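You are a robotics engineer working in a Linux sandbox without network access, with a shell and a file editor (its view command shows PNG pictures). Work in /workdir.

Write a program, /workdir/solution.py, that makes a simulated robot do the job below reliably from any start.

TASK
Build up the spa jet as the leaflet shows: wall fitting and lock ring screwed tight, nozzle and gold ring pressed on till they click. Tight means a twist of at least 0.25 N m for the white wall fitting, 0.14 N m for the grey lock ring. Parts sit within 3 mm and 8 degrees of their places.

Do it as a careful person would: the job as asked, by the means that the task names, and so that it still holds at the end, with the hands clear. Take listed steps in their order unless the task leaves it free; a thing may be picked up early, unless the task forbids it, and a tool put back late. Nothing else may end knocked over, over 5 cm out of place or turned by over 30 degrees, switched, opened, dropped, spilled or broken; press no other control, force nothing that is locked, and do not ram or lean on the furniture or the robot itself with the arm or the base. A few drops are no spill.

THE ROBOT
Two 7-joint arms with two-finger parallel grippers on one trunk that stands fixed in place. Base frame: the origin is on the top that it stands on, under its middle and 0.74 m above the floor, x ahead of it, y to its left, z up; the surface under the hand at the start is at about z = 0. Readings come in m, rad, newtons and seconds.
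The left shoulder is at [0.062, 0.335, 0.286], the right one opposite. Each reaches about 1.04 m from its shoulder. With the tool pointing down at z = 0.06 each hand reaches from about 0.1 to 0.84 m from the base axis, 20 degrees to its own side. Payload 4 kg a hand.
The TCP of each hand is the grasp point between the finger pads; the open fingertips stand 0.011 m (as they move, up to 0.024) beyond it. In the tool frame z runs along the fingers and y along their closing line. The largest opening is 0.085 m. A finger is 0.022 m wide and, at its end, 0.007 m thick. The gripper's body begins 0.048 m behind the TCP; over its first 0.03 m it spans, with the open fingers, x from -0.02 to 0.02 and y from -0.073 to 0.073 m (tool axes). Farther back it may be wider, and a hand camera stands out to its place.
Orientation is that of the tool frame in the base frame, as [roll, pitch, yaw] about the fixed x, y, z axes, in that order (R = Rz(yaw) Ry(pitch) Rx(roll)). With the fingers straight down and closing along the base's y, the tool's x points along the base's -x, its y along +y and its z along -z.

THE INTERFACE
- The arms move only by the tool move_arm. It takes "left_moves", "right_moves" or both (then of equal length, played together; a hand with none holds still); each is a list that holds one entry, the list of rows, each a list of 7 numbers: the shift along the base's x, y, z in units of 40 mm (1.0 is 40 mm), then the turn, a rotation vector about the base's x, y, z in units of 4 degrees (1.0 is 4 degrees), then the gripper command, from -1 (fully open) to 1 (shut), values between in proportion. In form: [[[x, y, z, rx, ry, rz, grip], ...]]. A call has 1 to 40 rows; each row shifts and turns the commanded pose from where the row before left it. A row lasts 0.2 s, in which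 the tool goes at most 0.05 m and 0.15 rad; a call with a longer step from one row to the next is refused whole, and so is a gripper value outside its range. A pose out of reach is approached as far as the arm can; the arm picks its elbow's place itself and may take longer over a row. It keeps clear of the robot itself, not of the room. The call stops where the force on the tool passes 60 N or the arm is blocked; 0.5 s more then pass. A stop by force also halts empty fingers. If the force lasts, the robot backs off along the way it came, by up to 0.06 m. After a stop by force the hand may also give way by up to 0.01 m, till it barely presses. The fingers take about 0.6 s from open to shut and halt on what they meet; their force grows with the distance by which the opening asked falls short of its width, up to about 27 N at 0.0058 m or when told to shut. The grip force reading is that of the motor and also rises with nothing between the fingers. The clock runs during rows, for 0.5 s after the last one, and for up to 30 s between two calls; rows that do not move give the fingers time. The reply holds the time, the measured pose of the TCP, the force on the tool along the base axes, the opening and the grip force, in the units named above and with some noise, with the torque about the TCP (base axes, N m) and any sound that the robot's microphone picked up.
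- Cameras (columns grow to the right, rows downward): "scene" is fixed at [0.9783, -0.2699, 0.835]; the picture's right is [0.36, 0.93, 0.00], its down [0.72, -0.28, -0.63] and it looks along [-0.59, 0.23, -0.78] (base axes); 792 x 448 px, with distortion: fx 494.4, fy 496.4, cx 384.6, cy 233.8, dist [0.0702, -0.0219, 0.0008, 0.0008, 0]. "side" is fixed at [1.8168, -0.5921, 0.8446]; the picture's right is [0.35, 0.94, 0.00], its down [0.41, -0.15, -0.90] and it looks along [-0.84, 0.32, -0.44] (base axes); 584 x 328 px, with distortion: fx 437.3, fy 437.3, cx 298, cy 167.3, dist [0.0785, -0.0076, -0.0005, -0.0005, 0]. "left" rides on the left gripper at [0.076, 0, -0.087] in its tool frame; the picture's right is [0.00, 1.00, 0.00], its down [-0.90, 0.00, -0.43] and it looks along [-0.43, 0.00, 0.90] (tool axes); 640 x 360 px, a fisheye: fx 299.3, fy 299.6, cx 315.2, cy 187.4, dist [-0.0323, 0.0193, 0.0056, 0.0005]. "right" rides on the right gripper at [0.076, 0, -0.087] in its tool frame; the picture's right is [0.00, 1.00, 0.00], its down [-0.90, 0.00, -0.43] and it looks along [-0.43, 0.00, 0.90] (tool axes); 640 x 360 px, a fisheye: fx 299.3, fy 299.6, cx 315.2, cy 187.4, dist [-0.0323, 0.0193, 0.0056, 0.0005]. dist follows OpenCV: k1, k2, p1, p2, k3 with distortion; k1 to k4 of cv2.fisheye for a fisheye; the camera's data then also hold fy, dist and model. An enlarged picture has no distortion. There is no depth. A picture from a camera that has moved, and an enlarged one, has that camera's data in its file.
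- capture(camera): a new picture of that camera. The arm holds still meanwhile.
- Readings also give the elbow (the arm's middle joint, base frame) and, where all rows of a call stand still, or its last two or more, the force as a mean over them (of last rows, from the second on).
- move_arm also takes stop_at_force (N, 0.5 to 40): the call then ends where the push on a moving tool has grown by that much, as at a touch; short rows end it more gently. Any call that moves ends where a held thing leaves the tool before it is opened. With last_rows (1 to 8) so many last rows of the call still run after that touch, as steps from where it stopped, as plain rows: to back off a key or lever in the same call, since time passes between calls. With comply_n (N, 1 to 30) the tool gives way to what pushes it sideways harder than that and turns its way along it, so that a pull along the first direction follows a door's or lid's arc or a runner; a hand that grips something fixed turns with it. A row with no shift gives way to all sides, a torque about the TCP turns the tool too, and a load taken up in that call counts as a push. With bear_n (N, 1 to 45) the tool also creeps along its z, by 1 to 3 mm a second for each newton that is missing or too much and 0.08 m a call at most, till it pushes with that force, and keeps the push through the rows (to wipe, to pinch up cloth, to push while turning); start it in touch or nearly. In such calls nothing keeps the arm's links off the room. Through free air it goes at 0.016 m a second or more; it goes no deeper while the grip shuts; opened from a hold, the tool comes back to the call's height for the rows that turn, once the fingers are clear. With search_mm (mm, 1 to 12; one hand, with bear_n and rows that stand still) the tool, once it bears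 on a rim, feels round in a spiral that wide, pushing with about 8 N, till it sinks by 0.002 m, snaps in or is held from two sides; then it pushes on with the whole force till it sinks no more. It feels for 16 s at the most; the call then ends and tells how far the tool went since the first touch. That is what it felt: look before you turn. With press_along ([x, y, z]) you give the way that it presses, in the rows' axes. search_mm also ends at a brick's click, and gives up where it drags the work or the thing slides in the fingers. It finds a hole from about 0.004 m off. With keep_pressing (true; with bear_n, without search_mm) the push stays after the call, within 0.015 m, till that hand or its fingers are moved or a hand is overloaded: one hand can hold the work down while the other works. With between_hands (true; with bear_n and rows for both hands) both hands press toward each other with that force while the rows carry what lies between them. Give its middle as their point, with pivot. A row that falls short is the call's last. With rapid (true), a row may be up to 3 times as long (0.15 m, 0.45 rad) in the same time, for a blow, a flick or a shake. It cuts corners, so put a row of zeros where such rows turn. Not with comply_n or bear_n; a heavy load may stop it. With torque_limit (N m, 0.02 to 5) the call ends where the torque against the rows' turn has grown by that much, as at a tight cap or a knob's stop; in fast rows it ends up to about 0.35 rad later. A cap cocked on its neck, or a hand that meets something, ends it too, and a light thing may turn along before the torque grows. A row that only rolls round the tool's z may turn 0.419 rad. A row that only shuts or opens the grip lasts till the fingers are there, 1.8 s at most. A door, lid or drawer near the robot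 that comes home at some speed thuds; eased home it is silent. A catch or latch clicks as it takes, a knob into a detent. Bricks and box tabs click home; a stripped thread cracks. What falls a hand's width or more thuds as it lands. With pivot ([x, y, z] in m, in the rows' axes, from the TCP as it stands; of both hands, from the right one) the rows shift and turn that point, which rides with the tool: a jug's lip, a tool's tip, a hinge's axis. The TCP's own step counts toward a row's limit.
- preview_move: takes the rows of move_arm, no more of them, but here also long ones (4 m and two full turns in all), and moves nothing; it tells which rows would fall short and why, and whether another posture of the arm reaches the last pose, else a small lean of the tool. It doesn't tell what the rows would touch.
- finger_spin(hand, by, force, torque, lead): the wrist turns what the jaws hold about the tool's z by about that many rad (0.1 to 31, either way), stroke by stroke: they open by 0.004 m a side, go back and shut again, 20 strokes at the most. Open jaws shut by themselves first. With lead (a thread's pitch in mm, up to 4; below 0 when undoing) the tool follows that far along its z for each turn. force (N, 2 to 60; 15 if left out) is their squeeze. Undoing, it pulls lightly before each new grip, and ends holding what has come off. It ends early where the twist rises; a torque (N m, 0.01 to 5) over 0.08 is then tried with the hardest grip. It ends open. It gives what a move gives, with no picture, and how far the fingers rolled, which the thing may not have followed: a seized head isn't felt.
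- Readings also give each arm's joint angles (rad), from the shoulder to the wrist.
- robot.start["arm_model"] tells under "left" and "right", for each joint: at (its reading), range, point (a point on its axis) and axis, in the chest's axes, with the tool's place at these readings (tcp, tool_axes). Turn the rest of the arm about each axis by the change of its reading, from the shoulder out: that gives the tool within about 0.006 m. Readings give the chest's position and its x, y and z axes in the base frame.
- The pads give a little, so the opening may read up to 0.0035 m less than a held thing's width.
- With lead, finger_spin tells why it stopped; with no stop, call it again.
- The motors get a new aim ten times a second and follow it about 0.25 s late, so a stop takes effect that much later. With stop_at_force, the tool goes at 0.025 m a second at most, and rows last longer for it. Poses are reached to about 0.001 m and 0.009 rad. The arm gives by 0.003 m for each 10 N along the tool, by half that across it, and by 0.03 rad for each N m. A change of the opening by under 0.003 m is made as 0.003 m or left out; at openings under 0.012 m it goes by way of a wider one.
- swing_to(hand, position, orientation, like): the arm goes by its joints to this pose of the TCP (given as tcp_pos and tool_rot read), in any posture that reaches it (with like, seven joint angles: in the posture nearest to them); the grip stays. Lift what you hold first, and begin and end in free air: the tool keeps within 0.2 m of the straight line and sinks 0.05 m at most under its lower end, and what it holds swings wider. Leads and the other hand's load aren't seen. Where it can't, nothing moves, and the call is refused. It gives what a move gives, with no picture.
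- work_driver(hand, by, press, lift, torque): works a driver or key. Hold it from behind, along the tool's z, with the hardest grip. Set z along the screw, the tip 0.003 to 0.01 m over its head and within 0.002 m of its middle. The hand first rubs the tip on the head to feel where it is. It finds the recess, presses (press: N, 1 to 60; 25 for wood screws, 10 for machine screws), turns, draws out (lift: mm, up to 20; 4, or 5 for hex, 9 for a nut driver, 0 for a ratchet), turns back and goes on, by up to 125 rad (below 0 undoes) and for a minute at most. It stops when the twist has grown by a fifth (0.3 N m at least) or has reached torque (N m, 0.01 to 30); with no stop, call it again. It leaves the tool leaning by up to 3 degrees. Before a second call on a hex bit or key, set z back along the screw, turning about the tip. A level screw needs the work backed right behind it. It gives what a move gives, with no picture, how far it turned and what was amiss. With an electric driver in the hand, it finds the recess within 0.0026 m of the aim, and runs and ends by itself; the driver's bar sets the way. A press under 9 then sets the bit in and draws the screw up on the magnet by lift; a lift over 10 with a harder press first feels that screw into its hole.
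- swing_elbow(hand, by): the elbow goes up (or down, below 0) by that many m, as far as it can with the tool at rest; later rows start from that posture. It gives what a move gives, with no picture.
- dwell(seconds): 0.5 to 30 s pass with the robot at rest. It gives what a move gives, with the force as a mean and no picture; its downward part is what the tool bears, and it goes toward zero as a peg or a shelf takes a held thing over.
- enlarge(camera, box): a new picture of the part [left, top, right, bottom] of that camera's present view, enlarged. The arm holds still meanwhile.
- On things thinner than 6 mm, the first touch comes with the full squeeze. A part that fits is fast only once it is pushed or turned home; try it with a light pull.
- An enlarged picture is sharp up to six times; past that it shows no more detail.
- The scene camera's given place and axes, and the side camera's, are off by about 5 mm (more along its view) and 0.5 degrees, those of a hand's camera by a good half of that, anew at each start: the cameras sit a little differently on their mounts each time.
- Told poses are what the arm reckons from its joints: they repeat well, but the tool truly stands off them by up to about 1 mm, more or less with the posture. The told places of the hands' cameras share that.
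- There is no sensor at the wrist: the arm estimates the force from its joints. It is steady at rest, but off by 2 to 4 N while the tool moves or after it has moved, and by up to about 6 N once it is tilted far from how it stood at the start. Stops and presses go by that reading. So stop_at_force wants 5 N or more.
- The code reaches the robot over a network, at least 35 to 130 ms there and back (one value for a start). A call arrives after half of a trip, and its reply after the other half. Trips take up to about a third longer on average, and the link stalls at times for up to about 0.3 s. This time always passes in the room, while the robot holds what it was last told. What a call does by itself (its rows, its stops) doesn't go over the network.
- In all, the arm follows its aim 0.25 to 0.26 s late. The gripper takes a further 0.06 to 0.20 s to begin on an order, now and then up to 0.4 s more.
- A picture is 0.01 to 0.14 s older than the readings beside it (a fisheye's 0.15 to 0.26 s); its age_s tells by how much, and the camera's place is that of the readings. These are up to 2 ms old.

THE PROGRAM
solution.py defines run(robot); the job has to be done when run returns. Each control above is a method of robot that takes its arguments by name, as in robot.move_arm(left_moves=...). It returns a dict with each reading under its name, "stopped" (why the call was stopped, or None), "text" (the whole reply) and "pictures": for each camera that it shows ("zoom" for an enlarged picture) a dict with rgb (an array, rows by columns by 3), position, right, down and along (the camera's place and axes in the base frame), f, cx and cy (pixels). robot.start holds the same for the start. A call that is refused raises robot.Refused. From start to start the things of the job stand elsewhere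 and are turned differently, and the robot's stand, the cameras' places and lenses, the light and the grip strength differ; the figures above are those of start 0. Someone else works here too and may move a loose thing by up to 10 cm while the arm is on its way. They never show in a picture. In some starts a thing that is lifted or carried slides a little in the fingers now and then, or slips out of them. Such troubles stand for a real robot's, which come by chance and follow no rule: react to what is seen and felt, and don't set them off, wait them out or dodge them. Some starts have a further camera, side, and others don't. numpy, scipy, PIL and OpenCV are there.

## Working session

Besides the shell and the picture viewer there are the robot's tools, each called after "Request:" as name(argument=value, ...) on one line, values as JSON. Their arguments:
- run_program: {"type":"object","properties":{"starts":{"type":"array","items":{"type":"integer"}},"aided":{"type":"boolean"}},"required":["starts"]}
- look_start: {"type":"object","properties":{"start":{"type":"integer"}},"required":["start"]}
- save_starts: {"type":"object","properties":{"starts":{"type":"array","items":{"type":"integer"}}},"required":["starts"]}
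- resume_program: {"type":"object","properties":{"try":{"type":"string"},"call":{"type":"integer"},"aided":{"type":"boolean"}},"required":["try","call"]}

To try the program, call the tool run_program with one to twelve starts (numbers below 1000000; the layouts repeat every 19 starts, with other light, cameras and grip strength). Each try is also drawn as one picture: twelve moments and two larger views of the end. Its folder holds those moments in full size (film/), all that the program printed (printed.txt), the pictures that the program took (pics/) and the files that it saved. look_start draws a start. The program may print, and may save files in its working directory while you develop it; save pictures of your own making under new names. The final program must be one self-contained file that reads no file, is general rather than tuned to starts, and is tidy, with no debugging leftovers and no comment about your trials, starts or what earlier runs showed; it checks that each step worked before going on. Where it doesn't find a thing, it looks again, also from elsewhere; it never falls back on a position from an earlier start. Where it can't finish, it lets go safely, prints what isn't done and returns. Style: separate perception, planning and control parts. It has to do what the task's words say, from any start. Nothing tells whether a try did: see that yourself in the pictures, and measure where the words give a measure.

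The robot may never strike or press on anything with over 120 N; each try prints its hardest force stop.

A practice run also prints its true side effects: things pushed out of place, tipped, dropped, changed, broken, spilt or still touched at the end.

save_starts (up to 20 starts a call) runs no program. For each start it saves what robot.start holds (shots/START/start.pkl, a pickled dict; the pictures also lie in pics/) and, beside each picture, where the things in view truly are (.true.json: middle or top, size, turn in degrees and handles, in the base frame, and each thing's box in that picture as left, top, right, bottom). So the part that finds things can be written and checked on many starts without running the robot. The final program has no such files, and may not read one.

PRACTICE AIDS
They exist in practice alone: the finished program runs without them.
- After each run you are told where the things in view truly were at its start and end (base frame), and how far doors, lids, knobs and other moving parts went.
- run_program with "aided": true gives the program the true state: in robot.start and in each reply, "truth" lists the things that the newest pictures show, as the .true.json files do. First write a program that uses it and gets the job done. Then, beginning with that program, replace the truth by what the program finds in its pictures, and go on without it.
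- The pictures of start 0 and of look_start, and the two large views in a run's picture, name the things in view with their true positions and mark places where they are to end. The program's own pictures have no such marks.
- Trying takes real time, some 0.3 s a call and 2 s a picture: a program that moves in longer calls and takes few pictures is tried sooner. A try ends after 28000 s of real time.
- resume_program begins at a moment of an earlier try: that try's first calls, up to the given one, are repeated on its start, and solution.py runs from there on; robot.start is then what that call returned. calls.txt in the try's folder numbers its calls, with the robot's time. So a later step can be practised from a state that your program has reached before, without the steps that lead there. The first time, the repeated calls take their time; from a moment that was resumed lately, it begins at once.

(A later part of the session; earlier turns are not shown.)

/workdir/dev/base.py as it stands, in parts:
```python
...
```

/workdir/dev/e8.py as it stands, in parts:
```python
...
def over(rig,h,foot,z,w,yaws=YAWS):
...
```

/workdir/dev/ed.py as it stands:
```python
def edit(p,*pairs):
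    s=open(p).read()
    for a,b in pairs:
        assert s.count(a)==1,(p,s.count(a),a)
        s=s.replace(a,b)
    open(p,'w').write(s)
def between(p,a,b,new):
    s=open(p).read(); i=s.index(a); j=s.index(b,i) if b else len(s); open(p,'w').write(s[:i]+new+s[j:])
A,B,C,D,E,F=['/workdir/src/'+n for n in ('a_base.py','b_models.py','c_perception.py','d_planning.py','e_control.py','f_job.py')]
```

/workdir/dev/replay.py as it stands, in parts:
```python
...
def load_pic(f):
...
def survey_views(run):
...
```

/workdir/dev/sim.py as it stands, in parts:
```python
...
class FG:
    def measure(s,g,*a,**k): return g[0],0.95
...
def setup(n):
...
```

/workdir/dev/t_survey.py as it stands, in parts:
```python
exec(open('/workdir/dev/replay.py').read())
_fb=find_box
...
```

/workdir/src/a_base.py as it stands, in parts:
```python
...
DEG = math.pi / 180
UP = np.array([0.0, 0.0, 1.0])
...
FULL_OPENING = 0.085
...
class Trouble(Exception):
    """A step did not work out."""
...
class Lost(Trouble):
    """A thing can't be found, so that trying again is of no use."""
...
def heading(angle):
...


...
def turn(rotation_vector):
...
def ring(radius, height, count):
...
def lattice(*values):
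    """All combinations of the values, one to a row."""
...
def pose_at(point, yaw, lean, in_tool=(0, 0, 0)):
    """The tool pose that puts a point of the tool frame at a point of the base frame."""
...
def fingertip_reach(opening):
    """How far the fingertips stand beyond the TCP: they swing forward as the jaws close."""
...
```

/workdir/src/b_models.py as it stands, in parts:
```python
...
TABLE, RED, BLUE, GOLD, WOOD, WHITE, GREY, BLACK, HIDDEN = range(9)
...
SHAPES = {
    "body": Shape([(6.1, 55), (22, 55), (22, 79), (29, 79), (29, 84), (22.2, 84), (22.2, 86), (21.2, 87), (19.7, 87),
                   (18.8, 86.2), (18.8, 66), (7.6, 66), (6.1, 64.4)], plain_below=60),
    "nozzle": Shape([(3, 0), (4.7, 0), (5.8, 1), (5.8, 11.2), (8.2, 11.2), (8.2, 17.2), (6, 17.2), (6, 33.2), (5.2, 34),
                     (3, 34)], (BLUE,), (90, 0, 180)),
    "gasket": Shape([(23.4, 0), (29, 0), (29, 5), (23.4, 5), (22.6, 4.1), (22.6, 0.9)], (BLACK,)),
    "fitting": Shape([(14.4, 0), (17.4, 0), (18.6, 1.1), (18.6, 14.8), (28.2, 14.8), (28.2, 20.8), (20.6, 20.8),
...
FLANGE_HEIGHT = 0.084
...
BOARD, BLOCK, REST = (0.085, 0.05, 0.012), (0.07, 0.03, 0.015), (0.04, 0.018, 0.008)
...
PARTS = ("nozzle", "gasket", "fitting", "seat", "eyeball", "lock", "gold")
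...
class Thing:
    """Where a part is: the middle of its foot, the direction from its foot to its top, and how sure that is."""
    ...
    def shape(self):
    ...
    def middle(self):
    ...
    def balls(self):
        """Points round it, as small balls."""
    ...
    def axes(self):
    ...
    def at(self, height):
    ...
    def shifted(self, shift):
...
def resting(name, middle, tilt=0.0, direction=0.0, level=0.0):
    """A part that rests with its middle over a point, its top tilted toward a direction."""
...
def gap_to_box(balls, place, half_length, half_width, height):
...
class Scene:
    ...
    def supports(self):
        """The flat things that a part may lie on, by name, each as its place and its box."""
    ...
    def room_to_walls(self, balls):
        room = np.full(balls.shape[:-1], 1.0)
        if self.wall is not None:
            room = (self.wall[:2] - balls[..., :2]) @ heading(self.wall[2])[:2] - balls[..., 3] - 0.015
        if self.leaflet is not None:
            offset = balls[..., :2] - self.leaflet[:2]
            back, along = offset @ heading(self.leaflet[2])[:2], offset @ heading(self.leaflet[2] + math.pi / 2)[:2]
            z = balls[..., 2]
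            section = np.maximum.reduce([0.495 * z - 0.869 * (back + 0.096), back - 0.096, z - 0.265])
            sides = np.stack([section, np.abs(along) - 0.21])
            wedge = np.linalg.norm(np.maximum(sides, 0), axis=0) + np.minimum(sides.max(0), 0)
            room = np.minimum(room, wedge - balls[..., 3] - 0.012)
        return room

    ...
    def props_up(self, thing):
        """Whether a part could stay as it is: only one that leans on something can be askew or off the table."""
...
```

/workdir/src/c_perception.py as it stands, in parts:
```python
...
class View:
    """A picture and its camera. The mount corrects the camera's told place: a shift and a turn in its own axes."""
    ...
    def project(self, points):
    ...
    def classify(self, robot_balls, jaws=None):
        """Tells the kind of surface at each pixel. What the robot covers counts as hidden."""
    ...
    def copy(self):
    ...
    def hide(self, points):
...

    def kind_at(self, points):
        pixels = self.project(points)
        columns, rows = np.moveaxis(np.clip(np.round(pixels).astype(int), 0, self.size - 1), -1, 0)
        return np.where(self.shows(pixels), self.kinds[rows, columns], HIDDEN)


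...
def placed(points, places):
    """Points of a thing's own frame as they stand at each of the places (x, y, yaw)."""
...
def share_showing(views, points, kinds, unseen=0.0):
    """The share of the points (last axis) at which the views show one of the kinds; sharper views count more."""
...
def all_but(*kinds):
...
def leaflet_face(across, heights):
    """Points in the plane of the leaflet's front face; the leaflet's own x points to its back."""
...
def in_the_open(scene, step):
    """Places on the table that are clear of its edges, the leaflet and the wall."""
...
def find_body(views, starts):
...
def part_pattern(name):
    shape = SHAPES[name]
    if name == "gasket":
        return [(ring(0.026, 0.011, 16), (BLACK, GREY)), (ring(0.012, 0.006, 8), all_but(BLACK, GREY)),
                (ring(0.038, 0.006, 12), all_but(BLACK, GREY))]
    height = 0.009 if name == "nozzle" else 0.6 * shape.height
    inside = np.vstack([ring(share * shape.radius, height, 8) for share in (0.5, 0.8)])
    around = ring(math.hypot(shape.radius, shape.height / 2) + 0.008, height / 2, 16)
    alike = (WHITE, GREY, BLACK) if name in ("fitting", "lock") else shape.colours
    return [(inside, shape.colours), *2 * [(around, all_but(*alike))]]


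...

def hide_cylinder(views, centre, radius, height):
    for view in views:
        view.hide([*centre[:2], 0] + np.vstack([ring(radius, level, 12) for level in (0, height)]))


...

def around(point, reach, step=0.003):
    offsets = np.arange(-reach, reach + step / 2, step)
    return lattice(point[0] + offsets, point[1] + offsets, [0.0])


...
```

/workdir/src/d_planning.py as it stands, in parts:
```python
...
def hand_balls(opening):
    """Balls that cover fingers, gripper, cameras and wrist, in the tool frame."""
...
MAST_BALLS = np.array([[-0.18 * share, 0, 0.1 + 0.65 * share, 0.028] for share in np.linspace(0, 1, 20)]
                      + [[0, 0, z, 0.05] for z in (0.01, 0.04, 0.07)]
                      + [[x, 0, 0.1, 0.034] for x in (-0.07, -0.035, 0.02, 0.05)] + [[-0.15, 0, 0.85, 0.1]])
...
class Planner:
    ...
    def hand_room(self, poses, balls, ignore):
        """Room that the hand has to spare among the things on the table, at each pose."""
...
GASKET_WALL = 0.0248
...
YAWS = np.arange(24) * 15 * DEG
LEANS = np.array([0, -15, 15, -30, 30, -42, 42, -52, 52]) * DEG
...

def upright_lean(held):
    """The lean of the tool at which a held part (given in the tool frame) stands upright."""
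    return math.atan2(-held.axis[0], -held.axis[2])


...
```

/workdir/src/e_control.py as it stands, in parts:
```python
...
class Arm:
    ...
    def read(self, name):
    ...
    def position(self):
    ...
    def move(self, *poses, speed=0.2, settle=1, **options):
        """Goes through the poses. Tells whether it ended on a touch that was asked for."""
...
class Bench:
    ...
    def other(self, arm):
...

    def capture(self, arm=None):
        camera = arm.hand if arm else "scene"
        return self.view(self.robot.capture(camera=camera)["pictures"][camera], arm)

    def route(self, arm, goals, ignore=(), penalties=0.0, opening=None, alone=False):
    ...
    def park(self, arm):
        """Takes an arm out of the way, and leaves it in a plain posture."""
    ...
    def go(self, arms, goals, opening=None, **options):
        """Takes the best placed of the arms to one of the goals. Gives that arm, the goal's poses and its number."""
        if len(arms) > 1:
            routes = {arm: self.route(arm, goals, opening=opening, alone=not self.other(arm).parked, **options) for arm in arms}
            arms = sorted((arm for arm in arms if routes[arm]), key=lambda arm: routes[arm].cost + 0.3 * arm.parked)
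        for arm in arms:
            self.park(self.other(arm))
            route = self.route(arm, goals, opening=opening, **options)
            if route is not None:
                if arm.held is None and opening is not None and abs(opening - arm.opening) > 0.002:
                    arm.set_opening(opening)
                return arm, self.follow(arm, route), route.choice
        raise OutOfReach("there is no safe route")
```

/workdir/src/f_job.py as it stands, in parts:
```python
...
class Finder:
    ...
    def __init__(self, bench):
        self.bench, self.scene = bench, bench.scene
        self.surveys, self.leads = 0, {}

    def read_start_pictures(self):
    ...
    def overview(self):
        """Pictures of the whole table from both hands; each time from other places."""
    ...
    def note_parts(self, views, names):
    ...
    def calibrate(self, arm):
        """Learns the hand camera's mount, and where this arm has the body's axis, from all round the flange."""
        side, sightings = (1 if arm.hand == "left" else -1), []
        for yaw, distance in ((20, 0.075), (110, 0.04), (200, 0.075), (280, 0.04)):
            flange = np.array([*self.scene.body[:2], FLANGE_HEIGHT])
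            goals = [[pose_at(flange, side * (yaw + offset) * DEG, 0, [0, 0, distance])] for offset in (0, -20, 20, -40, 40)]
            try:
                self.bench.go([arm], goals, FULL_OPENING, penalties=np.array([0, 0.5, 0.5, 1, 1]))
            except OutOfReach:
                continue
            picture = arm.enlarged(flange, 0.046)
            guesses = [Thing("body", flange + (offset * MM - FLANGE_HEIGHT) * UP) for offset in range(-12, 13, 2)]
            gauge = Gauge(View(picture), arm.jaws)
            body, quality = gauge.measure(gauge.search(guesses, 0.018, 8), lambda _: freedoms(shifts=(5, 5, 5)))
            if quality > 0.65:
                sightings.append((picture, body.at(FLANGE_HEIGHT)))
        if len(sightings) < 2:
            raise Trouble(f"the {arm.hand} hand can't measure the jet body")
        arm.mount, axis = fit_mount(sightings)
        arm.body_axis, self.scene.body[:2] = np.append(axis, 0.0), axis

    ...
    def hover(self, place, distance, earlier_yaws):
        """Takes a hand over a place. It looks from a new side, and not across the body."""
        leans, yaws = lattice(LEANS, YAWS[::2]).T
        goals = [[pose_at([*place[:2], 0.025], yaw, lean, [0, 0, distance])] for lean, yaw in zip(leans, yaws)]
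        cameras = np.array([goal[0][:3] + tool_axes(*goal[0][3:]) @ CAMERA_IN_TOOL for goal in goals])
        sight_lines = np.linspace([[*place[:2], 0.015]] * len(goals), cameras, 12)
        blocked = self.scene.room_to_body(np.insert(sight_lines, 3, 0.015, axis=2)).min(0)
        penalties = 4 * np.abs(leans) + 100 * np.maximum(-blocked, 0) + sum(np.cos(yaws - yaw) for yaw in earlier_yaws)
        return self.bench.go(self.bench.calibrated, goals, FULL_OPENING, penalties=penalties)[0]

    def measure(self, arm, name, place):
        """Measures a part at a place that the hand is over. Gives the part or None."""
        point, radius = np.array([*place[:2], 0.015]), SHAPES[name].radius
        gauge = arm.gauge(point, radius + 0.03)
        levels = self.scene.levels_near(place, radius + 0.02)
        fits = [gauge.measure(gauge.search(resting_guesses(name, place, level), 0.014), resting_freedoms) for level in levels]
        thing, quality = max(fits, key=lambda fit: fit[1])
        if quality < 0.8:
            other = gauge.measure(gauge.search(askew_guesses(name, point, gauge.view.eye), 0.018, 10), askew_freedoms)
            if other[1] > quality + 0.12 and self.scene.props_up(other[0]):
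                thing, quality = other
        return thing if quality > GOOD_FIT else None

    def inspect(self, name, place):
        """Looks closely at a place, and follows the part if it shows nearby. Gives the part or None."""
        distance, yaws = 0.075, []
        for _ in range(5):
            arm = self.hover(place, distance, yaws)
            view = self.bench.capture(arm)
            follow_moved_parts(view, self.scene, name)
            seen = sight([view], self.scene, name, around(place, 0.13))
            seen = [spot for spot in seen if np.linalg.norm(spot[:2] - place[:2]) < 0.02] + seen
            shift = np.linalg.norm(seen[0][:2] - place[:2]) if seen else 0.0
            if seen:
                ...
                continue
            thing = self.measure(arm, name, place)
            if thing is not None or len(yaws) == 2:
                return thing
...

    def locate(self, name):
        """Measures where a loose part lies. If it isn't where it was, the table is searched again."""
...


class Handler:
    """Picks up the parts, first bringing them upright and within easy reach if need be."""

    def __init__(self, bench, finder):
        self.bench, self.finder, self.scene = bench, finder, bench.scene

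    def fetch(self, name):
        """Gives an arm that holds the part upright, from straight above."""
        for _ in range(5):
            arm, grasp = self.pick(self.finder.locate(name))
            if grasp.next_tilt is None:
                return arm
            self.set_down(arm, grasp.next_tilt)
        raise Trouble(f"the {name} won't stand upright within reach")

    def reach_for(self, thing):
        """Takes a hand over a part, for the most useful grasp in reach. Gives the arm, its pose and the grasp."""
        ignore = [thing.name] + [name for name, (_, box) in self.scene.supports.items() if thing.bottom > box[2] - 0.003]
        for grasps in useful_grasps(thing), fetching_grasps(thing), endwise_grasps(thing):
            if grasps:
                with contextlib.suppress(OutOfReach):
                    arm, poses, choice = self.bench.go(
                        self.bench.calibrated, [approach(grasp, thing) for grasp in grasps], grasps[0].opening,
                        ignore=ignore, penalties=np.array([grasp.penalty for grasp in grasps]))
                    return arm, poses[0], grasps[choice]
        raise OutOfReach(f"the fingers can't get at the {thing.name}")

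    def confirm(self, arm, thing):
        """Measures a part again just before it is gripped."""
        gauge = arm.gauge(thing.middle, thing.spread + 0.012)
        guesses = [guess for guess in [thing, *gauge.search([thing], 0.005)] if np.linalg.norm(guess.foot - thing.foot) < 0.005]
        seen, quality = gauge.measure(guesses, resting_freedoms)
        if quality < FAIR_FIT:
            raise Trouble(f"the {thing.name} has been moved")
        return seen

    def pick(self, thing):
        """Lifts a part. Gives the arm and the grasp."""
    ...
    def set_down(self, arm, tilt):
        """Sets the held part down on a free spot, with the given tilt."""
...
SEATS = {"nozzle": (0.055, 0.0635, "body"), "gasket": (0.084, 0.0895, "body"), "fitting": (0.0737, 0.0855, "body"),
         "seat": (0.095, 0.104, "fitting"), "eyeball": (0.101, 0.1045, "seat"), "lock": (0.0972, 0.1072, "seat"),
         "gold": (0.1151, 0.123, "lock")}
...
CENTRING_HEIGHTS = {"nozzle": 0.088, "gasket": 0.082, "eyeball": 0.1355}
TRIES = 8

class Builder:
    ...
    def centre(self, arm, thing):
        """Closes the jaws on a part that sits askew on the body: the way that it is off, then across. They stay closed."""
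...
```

```bash
cd /workdir && cat > /tmp/p6.py <<'EOF'
exec(open('/workdir/dev/ed.py').read())
edit(B,('''(22.6, 4.1), (22.6, 0.9)], (BLACK,)),''','''(22.6, 4.1), (22.6, 0.9)], (BLACK, GREY)),'''))
edit(C,('''        return [(ring(0.026, 0.011, 16), (BLACK, GREY)), (ring(0.012, 0.006, 8), all_but(BLACK, GREY)),
                (ring(0.038, 0.006, 12), all_but(BLACK, GREY))]
''','''        return [(ring(0.026, 0.011, 16), shape.colours), (ring(0.012, 0.006, 8), all_but(*shape.colours)),
                (ring(0.038, 0.006, 12), all_but(*shape.colours))]
'''),
('''    def kind_at(self, points):
''','''    def light_at(self, grid):
        """The logarithm of the colour at each point of a grid."""
        light = np.log(cv2.GaussianBlur(self.rgb.astype(np.float32), (0, 0), 0.8) + 15)
        return cv2.remap(light, np.float32(self.project(grid)), None, cv2.INTER_LINEAR, borderMode=cv2.BORDER_REPLICATE)

    def kind_at(self, points):
'''),
('''def around(point, reach, step=0.003):''','''def changes(pairs, grid):
    """For each point of a grid, the share of the pairs of views in which something has come there."""
    changed, seen = 0.0, 0.0
    for before, now in pairs:
        kinds, difference = now.kind_at(grid), now.light_at(grid) - before.light_at(grid)
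        without_shadows = np.abs(difference - cv2.GaussianBlur(difference, (0, 0), 6)).max(2)
        shown = (kinds != HIDDEN) & (before.kind_at(grid) != HIDDEN)
        changed, seen = changed + shown * (without_shadows > 0.15) * ~np.isin(kinds, (TABLE, WOOD)), seen + shown
    return changed / np.maximum(seen, 2)


def find_newcomers(pairs, scene, name, step=0.003):
    """The points, best first, where something of a part's size has come. A pair is two views from one place."""
    pairs = [(before, now.copy()) for before, now in pairs]
    hide_cylinder([now for _, now in pairs], scene.body, 0.03, scene.stack_top, FLANGE_HEIGHT)
    flat = np.stack(np.meshgrid(*(np.arange(low, high, step) for low, high in scene.table.T), [0.0]), -1)[:, :, 0]
    grids = np.array([flat + height * UP for height in (0.008, 0.02, 0.034, 0.05, 0.066)])
    size = round(max(2 * SHAPES[name].radius, SHAPES[name].height) / step) | 1
    scores, found = np.array([cv2.blur(changes(pairs, grid), (size, size)) for grid in grids]), []
    while len(found) < 3 and scores.max() > 0.06:
        found.append(grids[np.unravel_index(scores.argmax(), scores.shape)])
        scores[:, np.linalg.norm(flat[..., :2] - found[-1][:2], axis=2) < 0.05] = 0
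    return found


def has_its_colour(view, thing):
    inside = thing.foot + ring(*thing.shape.outline.mean(0), 16) @ thing.axes.T
    return share_showing([view], inside, thing.shape.colours) > 0.3


def around(point, reach, step=0.003):'''),
('''def hide_cylinder(views, centre, radius, height):
    for view in views:
        view.hide([*centre[:2], 0] + np.vstack([ring(radius, level, 12) for level in (0, height)]))
''','''def hide_cylinder(views, centre, radius, top, bottom=0.0):
    for view in views:
        view.hide([*centre[:2], 0] + np.vstack([ring(radius, level, 12) for level in (bottom, top)]))
'''))
EOF
python3 /tmp/p6.py; cat dev/replay.py | head -40; ls runs/040_start102/pics | grep -v zoom | grep png | tr '\n' ' ' | cut -c1-900; cat runs/040_start102/pics/004_*.json | head -c 600
```

```text
"""replays the survey of a run from its saved pictures"""
exec(open('/workdir/dev/base.py').read())
import re,os
def load_pic(f):
    p=json.load(open(f[:-4]+'.json')); p['rgb']=cv2.imread(f)[...,::-1].copy(); return p
class Replay(Fake):
    def __init__(s,run):
        n=int(run.split('start')[1]); st=dict(load_start(n if os.path.exists(f'/workdir/shots/{n}') else n%19)); 
        st['pictures']={c:load_pic(f'{run}/pics/000_{c}.png') for c in ('left','right','scene')}
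        super().__init__(st)
        s.pics=[f for f in sorted(glob.glob(f'{run}/pics/*.png')) if '/000_' not in f and 'zoom' not in f]
    def capture(s,camera):
        f=[x for x in s.pics if camera in x][0]; s.pics.remove(f); return {'pictures':{camera:load_pic(f)}}
def survey_views(run):
    B=Builder(Replay(run)); B.finder.read_start_pictures(); views=B.finder.overview(); B.finder.find_surroundings(views)
    if B.scene.leaflet is not None: hide_leaflet(views,B.scene.leaflet)
    return B,views
COL=np.uint8([[60,160,60],[255,0,0],[0,0,255],[255,220,0],[170,100,30],[255,255,255],[140,140,160],[0,0,0],[255,0,255]])
000_left.png 000_right.png 000_scene.png 000_side.png 004_left.png 006_left.png 010_right.png 013_right.png 038_left.png 067_left.png 090_left.png 092_left.png 094_scene.png 097_left.png 131_right.png 166_left.png 174_left.png 176_left.png 198_left.png 200_left.png 226_left.png 252_left.png 278_left.png 318_left.png 335_left.png 347_right.png 349_right.png 389_right.png 410_right.png 412_right.png 415_left.png 417_left.png 418_scene.png 420_left.png 423_left.png 426_right.png 430_right.png 433_left.png 436_left.png 445_right.png 448_right.png 451_right.png 454_right.png 457_right.png 460_right.png 463_right.png 465_right.png 468_right.png 471_right.png 473_right.png 476_right.png 480_right.png 482_right.png 485_left.png 487_left.png 490_right.png 493_right.png 495_right.png 499_right.png 501_right.png 504_right.png 506_right.png 509_right.png 512_right.png 514_right.png 518_right.png 521
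{"position": [0.2387, 0.1405, 0.4808], "right": [-0.0055, 1.0, 0.0001], "down": [0.9952, 0.0055, 0.0985], "along": [0.0985, 0.0007, -0.9952], "f": 299.3, "cx": 315.2, "cy": 187.4, "fy": 299.6, "dist": [-0.0323, 0.0193, 0.0056, 0.0005], "model": "fisheye", "age_s": 0.188}
```

```bash
cd /workdir && cat > dev/t_new.py <<'EOF'
exec(open('/workdir/dev/replay.py').read())
def test(run,name,true,top):
    B,first=survey_views(run); S=B.scene; starts=in_the_open(S,0.008); S.body=find_body(first,starts)
    S.stack.append(Thing('seat',(top-0.018)*UP))
    pairs=[]
    for f in B.bench.robot.pics:
        p=load_pic(f)
        for v in first:
            if np.linalg.norm(np.array(p['position'])-v.eye)<0.01 and np.array(p['along'])@v.axes[:,2]>0.999 and np.array(p['right'])@v.axes[:,0]>0.99 and not any(v is a for a,b in pairs):
                w=View(p).classify(MAST_BALLS); w.kinds[v.kinds==HIDDEN]=HIDDEN; pairs.append((v,w)); print(f[-16:],np.round((w.eye-v.eye)*1e3,1))
    t0=time.time(); found=find_newcomers(pairs,S,name); print(np.round(found,3).tolist(),true,time.time()-t0)
    flat=np.stack(np.meshgrid(*(np.arange(l,h,0.003) for l,h in S.table.T),[true[2]]),-1)[:,:,0]
    return np.hstack([np.uint8(np.exp(pairs[0][1].light_at(flat))-15)[...,::-1],np.uint8(255*changes(pairs,flat))[...,None].repeat(3,2)])
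a=test('/workdir/runs/040_start102','eyeball',[0.302,-0.028,0.033],0.113); b=test('/workdir/runs/040_start104','gasket',[0.389,-0.019,0.032],0.089)
w=max(a.shape[1],b.shape[1]); cv2.imwrite('/workdir/v/a.png',cv2.resize(np.vstack([np.pad(x,((0,0),(0,w-x.shape[1]),(0,0))) for x in (a,b)]),None,fx=1.5,fy=1.5))
EOF
python3 dev/t_new.py
```

```text
cs/480_right.png [-1.2  0.  -1.1]
cs/482_right.png [-0.7  1.6  0. ]
[[0.372, -0.697, 0.05], [0.411, -0.73, 0.066], [0.459, 0.02, 0.008]] [0.302, -0.028, 0.033] 0.6128993034362793
ics/368_left.png [-1.   1.2 -0.1]
ics/370_left.png [ 0.1 -1.   0.6]
[] [0.389, -0.019, 0.032] 0.6445939540863037
```

View /workdir/v/a.png

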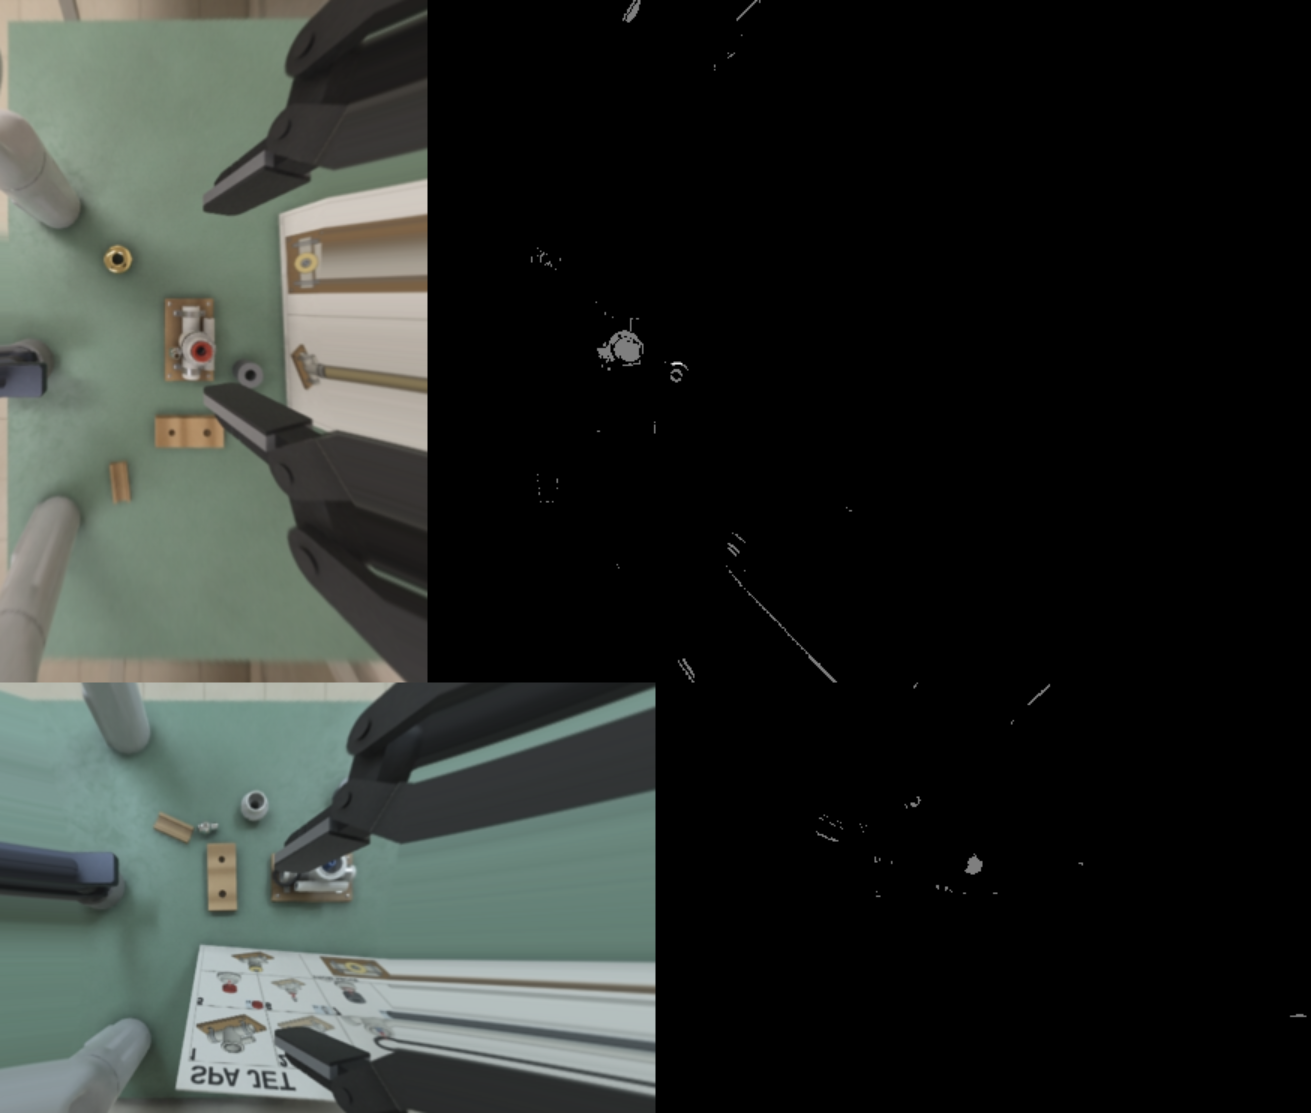

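```bash
cd /workdir && cat > /tmp/p7.py <<'EOF'
exec(open('/workdir/dev/ed.py').read())
between(C,'def find_newcomers(','def has_its_colour','''def find_newcomers(pairs, scene, name, step=0.002):
    """The points round the body, best first, where something of a part's size has come.

    A pair is an earlier and a new view from one place.
    """
    hide_cylinder([now for _, now in pairs], scene.body, 0.029, scene.stack_top, FLANGE_HEIGHT)
    flat = around(scene.body, 0.2, step)
    flat = flat.reshape(math.isqrt(len(flat)), -1, 3)
    grids = np.array([flat + height * UP for height in (0.008, 0.02, 0.032, 0.044, 0.056, 0.068)])
    size = round(max(2 * SHAPES[name].radius, SHAPES[name].height) / step) | 1
    scores, found = np.array([cv2.blur(changes(pairs, grid) ** 2, (size, size)) for grid in grids]), []
    while len(found) < 3 and scores.max() > 0.03:
        found.append(grids[np.unravel_index(scores.argmax(), scores.shape)])
        scores[:, np.linalg.norm(flat[..., :2] - found[-1][:2], axis=2) < 0.04] = 0
    return found


''')
edit(C,('cv2.GaussianBlur(difference, (0, 0), 6)','cv2.GaussianBlur(difference, (0, 0), 9)'))
edit(D,('''def upright_lean(held):''','''def shoves(scene, thing):
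    """Strokes of the closed fingertips that slide a part into the open, and what speaks against each.

    A stroke is three poses: over its beginning, at it, and at its end. It begins behind the part, or in the gasket.
    """
    inside, others = thing.name == "gasket" and thing.tilt < 50 * DEG, [thing.name]
    allowed, strokes, penalties = np.minimum(scene.room(thing.balls, others), 0) - 0.002, [], []
    for direction, length in lattice(scene.body[2] + YAWS, [0.04, 0.08]):
        way = heading(direction)
        passed = thing.balls + np.linspace(0, length, 9)[:, None, None] * [*way, 0]
        goal = (thing.middle + length * way)[:2]
        if (scene.room(passed, others) < allowed).any() or (np.abs(scene.table - goal) < 0.07).any():
            continue
        room = min(scene.room(np.array([*goal, 0, thing.spread]), others), 0.04)
        behind = 0.0 if inside else ((thing.middle - thing.balls[:, :3]) @ way).max() + 0.016
        highest = thing.middle[2] - GASKET_WALL * (thing.axis @ way) + 0.001 if inside else thing.top - 0.003
        for height, yaw, lean in lattice(np.arange(thing.bottom + 0.002, highest, 0.003), scene.body[2] + YAWS[::2], LEANS[:5]):
            if inside or math.sin(lean) * math.cos(yaw - direction) > -0.1:
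                begin = pose_at([*(thing.middle - behind * way)[:2], height], yaw, lean, [0, 0, fingertip_reach(0.0)])
                strokes.append([shifted(begin, (thing.top + 0.015 - height) * UP), begin, shifted(begin, (length + 0.01) * way)])
                penalties.append(2 * abs(lean) + 10 * length + 100 * (0.04 - room + max(height - thing.middle[2], 0)))
    return np.reshape(strokes, (-1, 3, 5)), np.array(penalties)


def upright_lean(held):'''))
edit(E,('''        """Takes the best placed of the arms to one of the goals. Gives that arm, the goal's poses and its number."""
''','''        """Takes the best placed of the arms to one of the goals. Gives that arm, the goal's poses and its number."""
        for arm in arms:
            if (opening or 0) > arm.opening + 0.002 and self.planner.hand_room(arm.pose[None], hand_balls(opening), ())[0] < 0:
                self.park(arm)
'''))
edit(F,('''        self.surveys, self.leads = 0, {}
''','''        self.surveys, self.leads, self.body_pictures = 0, {}, []
'''),
('''                sightings.append((picture, body.at(FLANGE_HEIGHT)))
''','''                sightings.append((picture, body.at(FLANGE_HEIGHT)))
                self.body_pictures.append((arm, arm.pose, self.bench.picture(arm.hand)))
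'''),
('''    def measure(self, arm, name, place):
        """Measures a part at a place that the hand is over. Gives the part or None."""
        point, radius = np.array([*place[:2], 0.015]), SHAPES[name].radius
''','''    def measure(self, arm, view, name, place):
        """Measures a part at a place that the hand is over, and checks its colour in the view. Gives the part or None."""
        point, radius = np.array([*place[:2], max(place[2], 0.015)]), SHAPES[name].radius
'''),
('''            if other[1] > quality + 0.12 and self.scene.props_up(other[0]):
''','''            if other[1] > quality + 0.12 and self.scene.props_up(other[0]) and has_its_colour(view, other[0]):
'''),
('''            thing = self.measure(arm, name, place)
''','''            thing = self.measure(arm, view, name, place)
'''),
('''        goals = [[pose_at([*place[:2], 0.025], yaw, lean, [0, 0, distance])] for lean, yaw in zip(leans, yaws)]
''','''        goals = [[pose_at([*place[:2], max(place[2], 0.025)], yaw, lean, [0, 0, distance])] for lean, yaw in zip(leans, yaws)]
'''))
between(F,'    def locate(self, name):','class Handler','''    def search_table(self, name):
        """Inspects the places where a part was last seen. Gives the part or None."""
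        known = [self.scene.things[name].middle] if name in self.scene.things else []
        for place in known + self.leads.pop(name, []):
            with contextlib.suppress(OutOfReach):
                thing = self.inspect(name, place)
                if thing is not None:
                    return thing
        return None

    def search_round_body(self, name):
        """Looks for a part among the pipes, where colours tell little, by what has changed. Gives the part or None."""
        pairs = []
        for arm, pose, picture in self.body_pictures[::-1]:
            with contextlib.suppress(OutOfReach):
                self.bench.go([arm], [[pose]], FULL_OPENING)
                pairs.append((self.bench.view(picture, arm), self.bench.capture(arm)))
        for place in find_newcomers(pairs, self.scene, name) if pairs else []:
            yaws = []
            with contextlib.suppress(OutOfReach):
                while len(yaws) < 3:
                    arm = self.hover(place, 0.075, yaws)
                    thing = self.measure(arm, self.bench.capture(arm), name, place)
                    if thing is not None:
                        return thing
                    yaws.append(arm.pose[3])
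        return None

    def locate(self, name):
        """Measures where a loose part lies. If it isn't where it was, the table is searched again."""
        fitted = [thing.name for thing in self.scene.stack]
        for search in range(4):
            if search:
                self.note_parts(self.overview(), [part for part in PARTS if part not in fitted])
            thing = self.search_table(name) or (self.search_round_body(name) if search % 2 else None)
            if thing is not None:
                self.scene.things[name] = thing
                return thing
        raise Lost(f"the {name} is not to be found")


''')
between(F,'class Handler','    def reach_for','''class Handler:
    """Picks up the parts, first bringing them upright and within easy reach if need be."""

    def __init__(self, bench, finder):
        self.bench, self.finder, self.scene = bench, finder, bench.scene
        self.failed_at = []

    def fetch(self, name):
        """Gives an arm that holds the part upright, from straight above. One that resists twice is shoved first."""
        for _ in range(6):
            thing = self.finder.locate(name)
            if sum(np.linalg.norm(place - thing.middle) < 0.004 for place in self.failed_at) >= 2:
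                self.failed_at.clear()
                self.shove(thing)
                continue
            try:
                arm, grasp = self.pick(thing)
            except Trouble:
                self.failed_at.append(thing.middle)
                raise
            if grasp.next_tilt is None:
                return arm
            self.set_down(arm, grasp.next_tilt)
        raise Trouble(f"the {name} won't stand upright within reach")

    def shove(self, thing):
        """Slides a part into the open with the closed fingertips."""
        strokes, penalties = shoves(self.scene, thing)
        arm, (above, begin, end), _ = self.bench.go(self.bench.calibrated, strokes, 0.0, ignore=[thing.name], penalties=penalties)
        if not arm.move(begin, speed=0.025, settle=0, stop_at_force=6):
            arm.move(end, speed=0.02, settle=0, stop_at_force=10)
        self.scene.things[thing.name] = thing.shifted(0.85 * (arm.position - begin[:3]) * [1, 1, 0])
        arm.move(shifted(arm.pose, (above[2] - arm.position[2]) * UP), speed=0.06)

''')
edit(F,('TRIES = 8','TRIES = 12'))
edit(E,('''    def capture(self, arm=None):
        camera = arm.hand if arm else "scene"
        return self.view(self.robot.capture(camera=camera)["pictures"][camera], arm)
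''','''    def picture(self, camera):
        return self.robot.capture(camera=camera)["pictures"][camera]

    def capture(self, arm=None):
        return self.view(self.picture(arm.hand if arm else "scene"), arm)
'''))
EOF
python3 /tmp/p7.py && sed -n 30,80p dev/sim.py
```

```text
def random_thing(B,name,rng,mode):
    t=B.scene.things.pop(name); S=B.scene
    for _ in range(1000):
        if mode=='moved': p=t.middle+0.1*math.sqrt(rng.random())*heading(rng.uniform(0,7)); tilt=t.resting_tilt
        else:
            p=t.middle+rng.uniform(0.2,1.1)*(np.array([*S.body[:2],0])-t.middle)+rng.normal(0,0.03,3)
            tilt=rng.choice(SHAPES[name].tilts) if rng.random()<0.3 else {'nozzle':98*DEG,'eyeball':103*DEG}.get(name,0)
        n=resting(name,p,tilt,rng.uniform(0,7) if mode!='moved' else t.direction)
        b=n.balls
        if S.room(b).min()>(0.004 if mode=='moved' else -0.003) and gap_to_balls(b,np.vstack([MAST_BALLS]+[c.column_balls() for c in B.bench.planner.chains.values()])).min()>0.005 and S.room(np.array([*n.middle,0.]))>0: break
    S.things[name]=n
if __name__=='__main__':
  mode=sys.argv[1]; seed=int(sys.argv[4]) if len(sys.argv)>4 else 0; bad=tot=0
  for n in range(int(sys.argv[2]),int(sys.argv[3])):
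    B=setup(n); rng=np.random.default_rng(n+100*seed); t0=time.time(); out=[]
    for name in PARTS:
        EV.clear(); tot+=1
        if mode!='plain': random_thing(B,name,rng,mode)
        t=B.scene.things[name]
        try: carry(B,name); out+=[f"{name}:{' '.join(EV)}"] if len(EV)>(3 if t.tilt>0.3 else 1) else []
        except Trouble as e:
            bad+=1; rel=(t.middle-[*B.scene.body[:2],0])@turn(B.scene.body[2]*UP)
            print(f"  FAIL {n} {name} at{np.round(t.middle[:2],3)} rel{np.round(rel[:2],3)} tilt{t.tilt/DEG:.0f} dir{wrap(t.direction-B.scene.body[2])/DEG:.0f} {EV} {e}")
            for a in B.bench.arms: a.set_opening(0.07)
            B.scene.things.pop(name,None); B.scene.stack.append(Thing(name,SEATS[name][0]*UP))
    if mode=='plain': print(n,f'{time.time()-t0:.0f}s',*out,flush=True)
  print(mode,'bad',bad,'of',tot)
```

```bash
cd /workdir && cat > dev/t_shove.py <<'EOF'
exec(open('/workdir/dev/sim.py').read().split("if __na"+"me__")[0])
def pipe_gap(S,pts):
    loc=(pts-[*S.body[:2],0])@turn(S.body[2]*UP)
    w=np.maximum(np.hypot(loc[:,1],loc[:,2]-0.032)-0.018,np.abs(loc[:,0])-0.071); a=np.maximum(np.hypot(loc[:,1]-0.027,loc[:,2]-0.049)-0.011,np.abs(loc[:,0])-0.051)
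    return np.minimum.reduce([w,a,np.hypot(loc[:,0],loc[:,1])-0.022])
def adjacent(B,name,rng,kind):
    S=B.scene; S.things.pop(name,None)
    for _ in range(20000):
        tilt=rng.choice(SHAPES[name].tilts) if rng.random()<0.3 else {'nozzle':98*DEG,'eyeball':103*DEG}.get(name,0)
        c={'block':S.block,'board':S.body,'on':S.body,'leaflet':S.leaflet-0.1*heading(S.leaflet[2])}[kind]
        n=resting(name,np.array([*c[:2],0])+rng.uniform(-0.13,0.13,3),tilt,rng.uniform(0,7),0.012 if kind=='on' else 0); b=n.balls
        if kind=='on':
            if gap_to_box(np.array([*n.middle[:2],0,0]),S.body,*BOARD)<-0.004 and pipe_gap(S,b[:,:3]).min()>0 and pipe_gap(S,n.middle[None])[0]>0: return n
            continue
        g={'block':gap_to_box(b,S.block,*BLOCK).min(),'board':gap_to_box(b,S.body,*BOARD).min(),'leaflet':S.room_to_walls(b).min()+0.012}[kind]
        if 0<g<0.005 and S.room(b).min()>-0.0121 and S.room(np.array([*n.middle[:2],0.,0]))>-0.006 and all(gap_to_box(b,p,*x).min()>0 for p,x in S.supports.values()): return n
res={}
for n in range(int(sys.argv[1]),int(sys.argv[2])):
    B=setup(n); rng=np.random.default_rng(n)
    for i,name in enumerate(PARTS):
        for kind in ('block','board','on','leaflet'):
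            t=adjacent(B,name,rng,kind)
            if t is None: continue
            B.scene.things[name]=t; t0=time.time()
            try: B.handler.reach_for(t); r='g'
            except Trouble:
                try: B.handler.shove(t); r='s'
                except Trouble as e: r='X'; print(n,name,kind,np.round((t.middle-[*B.scene.body[:2],0])@turn(B.scene.body[2]*UP),3),round(t.tilt/DEG),len(shoves(B.scene,t)[0]),e)
            res[kind,name]=res.get((kind,name),'')+r
            for a in B.bench.arms:
                try: B.bench.park(a)
                except Trouble as e: print('park',e); B=setup(n)
        B.scene.things.pop(name,None); B.scene.stack.append(Thing(name,SEATS[name][0]*UP))
for kind in ('block','board','on','leaflet'): print(kind,{n:res.get((kind,n)) for n in PARTS})
EOF
(timeout 550 python3 dev/t_shove.py 0 4 > /tmp/a.txt 2>&1 & timeout 550 python3 dev/t_shove.py 6 10 > /tmp/b.txt 2>&1; wait); cat /tmp/a.txt /tmp/b.txt | cut -c1-200
```

```text
0 eyeball on [-0.043  0.038  0.024] 103 3920 there is no safe route
1 nozzle leaflet [0.062 0.168 0.008] 90 4000 there is no safe route
2 nozzle on [-0.018  0.046  0.029] 0 5600 there is no safe route
2 gold on [0.039 0.044 0.021] 0 400 there is no safe route
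3 seat on [-0.019 -0.038  0.021] 0 4400 there is no safe route
3 eyeball on [-0.013 -0.037  0.024] 103 5600 there is no safe route
block {'nozzle': 'sggg', 'gasket': 'gggg', 'fitting': 'gggg', 'seat': 'gggg', 'eyeball': 'sggg', 'lock': 'gggg', 'gold': 'gggg'}
board {'nozzle': 'ssgg', 'gasket': 'gggg', 'fitting': 'gggg', 'seat': 'gggg', 'eyeball': 'gsgg', 'lock': 'gggg', 'gold': 'gggg'}
on {'nozzle': 'ggXg', 'gasket': 'gggg', 'fitting': 'gsgs', 'seat': 'gggX', 'eyeball': 'XggX', 'lock': 'gggg', 'gold': 'ggXg'}
leaflet {'nozzle': 'sXss', 'gasket': 'gggg', 'fitting': 'gggg', 'seat': 'ggsg', 'eyeball': 'ssgs', 'lock': 'gggg', 'gold': 'gggg'}
7 nozzle on [-0.035  0.033  0.02 ] 98 400 there is no safe route
7 seat on [0.008 0.045 0.021] 0 4600 there is no safe route
7 eyeball on [-0.036 -0.032  0.024] 103 6160 there is no safe route
8 nozzle leaflet [0.084 0.198 0.008] 98 4800 there is no safe route
9 nozzle on [-0.046  0.038  0.02 ] 90 2560 there is no safe route
9 nozzle leaflet [0.1   0.158 0.008] 98 4800 there is no safe route
9 seat leaflet [0.041 0.15  0.009] 0 4800 there is no safe route
block {'nozzle': 'sggs', 'gasket': 'gggg', 'fitting': 'gggg', 'seat': 'gggg', 'eyeball': 'sggg', 'lock': 'gggg', 'gold': 'gggg'}
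board {'nozzle': 'gsgs', 'gasket': 'gggg', 'fitting': 'gggg', 'seat': 'sggg', 'eyeball': 'sgss', 'lock': 'gggg', 'gold': 'sggg'}
on {'nozzle': 'sXsX', 'gasket': 'gggg', 'fitting': 'sggs', 'seat': 'gXsg', 'eyeball': 'gXgg', 'lock': 'sggg', 'gold': 'gggg'}
leaflet {'nozzle': 'ssXX', 'gasket': 'gggg', 'fitting': 'gggg', 'seat': 'ggsX', 'eyeball': 'sssg', 'lock': 'gggg', 'gold': 'ggsg'}
```

```bash
cd /workdir && cat > /tmp/t2.py <<'EOF'
exec(open('/workdir/dev/replay.py').read())
for run in sorted(glob.glob('/workdir/runs/03[45]_start*')+glob.glob('/workdir/runs/040_start*')):
    try: B,views=survey_views(run)
    except Exception as e: print('x',end=' '); continue
    l=[t for t in B.bench.robot.start['truth'] if 'leaflet' in t['name']]
    if not l: continue
    l=l[0]; a=l['yaw']*DEG+math.pi/2; T=np.array([*l['centre'][:2],a]); pts=leaflet_face([-0.21,0.21],[0])
    print(np.round(((placed(pts,B.scene.leaflet)-placed(pts,T))[0]@heading(a))*1e3),end=' ',flush=True)
EOF
python3 /tmp/t2.py
```

```text
[0. 6.] [ 7. -0.] [-4. -4.] [-4.  4.] [2. 2.] [-6. -0.] [-5. -2.] [1. 2.] [0. 2.] [ 3. -1.] [-5.  6.] [-9.  1.] [-3.  0.] [0. 4.] [1. 5.] [-6. -2.] [-4. -0.] [-6. -6.] 
```

```bash
cd /workdir && cat > /tmp/p8.py <<'EOF'
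exec(open('/workdir/dev/ed.py').read())
edit(B,('room = np.minimum(room, wedge - balls[..., 3] - 0.012)','room = np.minimum(room, wedge - 1.2 * balls[..., 3] - 0.007)'))
edit(D,('scene.body[2] + YAWS[::2], LEANS[:5]):','scene.body[2] + YAWS[::2], LEANS):'))
edit('/workdir/dev/t_shove.py',('.min()+0.012}','.min()+0.007}'),('min()>-0.0121','min()>-0.0071'),("for kind in ('block','board','on','leaflet'):\n            t=","for kind in ('on','leaflet'):\n            t="))
EOF
python3 /tmp/p8.py; (timeout 550 python3 dev/t_shove.py 0 6 > /tmp/a.txt 2>&1 & timeout 550 python3 dev/t_shove.py 6 12 > /tmp/b.txt 2>&1; wait); cat /tmp/a.txt /tmp/b.txt | grep -v None | cut -c1-200
```

```text
1 nozzle on [-0.057  0.038  0.029] 180 11880 there is no safe route
2 nozzle on [0.02  0.044 0.029] 180 13240 there is no safe route
3 nozzle on [-0.051  0.039  0.02 ] 90 2912 there is no safe route
3 gasket on [-0.044  0.044  0.014] 0 216 there is no safe route
3 eyeball on [-0.044 -0.034  0.024] 103 10192 there is no safe route
4 seat on [-0.041  0.033  0.021] 0 680 there is no safe route
5 eyeball on [0.016 0.044 0.024] 103 12040 there is no safe route
on {'nozzle': 'sXXXgs', 'gasket': 'gggXgg', 'fitting': 'gsssgs', 'seat': 'sgggXg', 'eyeball': 'gggXgX', 'lock': 'gggggg', 'gold': 'ggsggg'}
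leaflet {'nozzle': 'gsgggs', 'gasket': 'gggggg', 'fitting': 'gggggg', 'seat': 'gggggg', 'eyeball': 'gsssss', 'lock': 'gggggg', 'gold': 'gggggg'}
6 nozzle on [ 0.034 -0.041  0.02 ] 98 5960 there is no safe route
7 nozzle on [ 0.046 -0.029  0.029] 0 14560 there is no safe route
8 nozzle on [0.012 0.03  0.02 ] 98 3660 there is no safe route
9 nozzle on [0.024 0.035 0.02 ] 98 680 there is no safe route
9 seat on [0.029 0.031 0.021] 0 680 there is no safe route
9 gold on [0.047 0.043 0.021] 0 1320 there is no safe route
11 nozzle on [ 0.045 -0.033  0.02 ] 98 7280 there is no safe route
11 gasket on [-0.042  0.037  0.014] 0 324 there is no safe route
on {'nozzle': 'XXXXgX', 'gasket': 'gggggX', 'fitting': 'gggsgg', 'seat': 'gggXgg', 'eyeball': 'gggsgg', 'lock': 'gggggg', 'gold': 'gggXgg'}
leaflet {'nozzle': 'ssgsgs', 'gasket': 'gggggg', 'fitting': 'gggggg', 'seat': 'gggsgg', 'eyeball': 'gggsss', 'lock': 'gggggg', 'gold': 'gggggg'}
```

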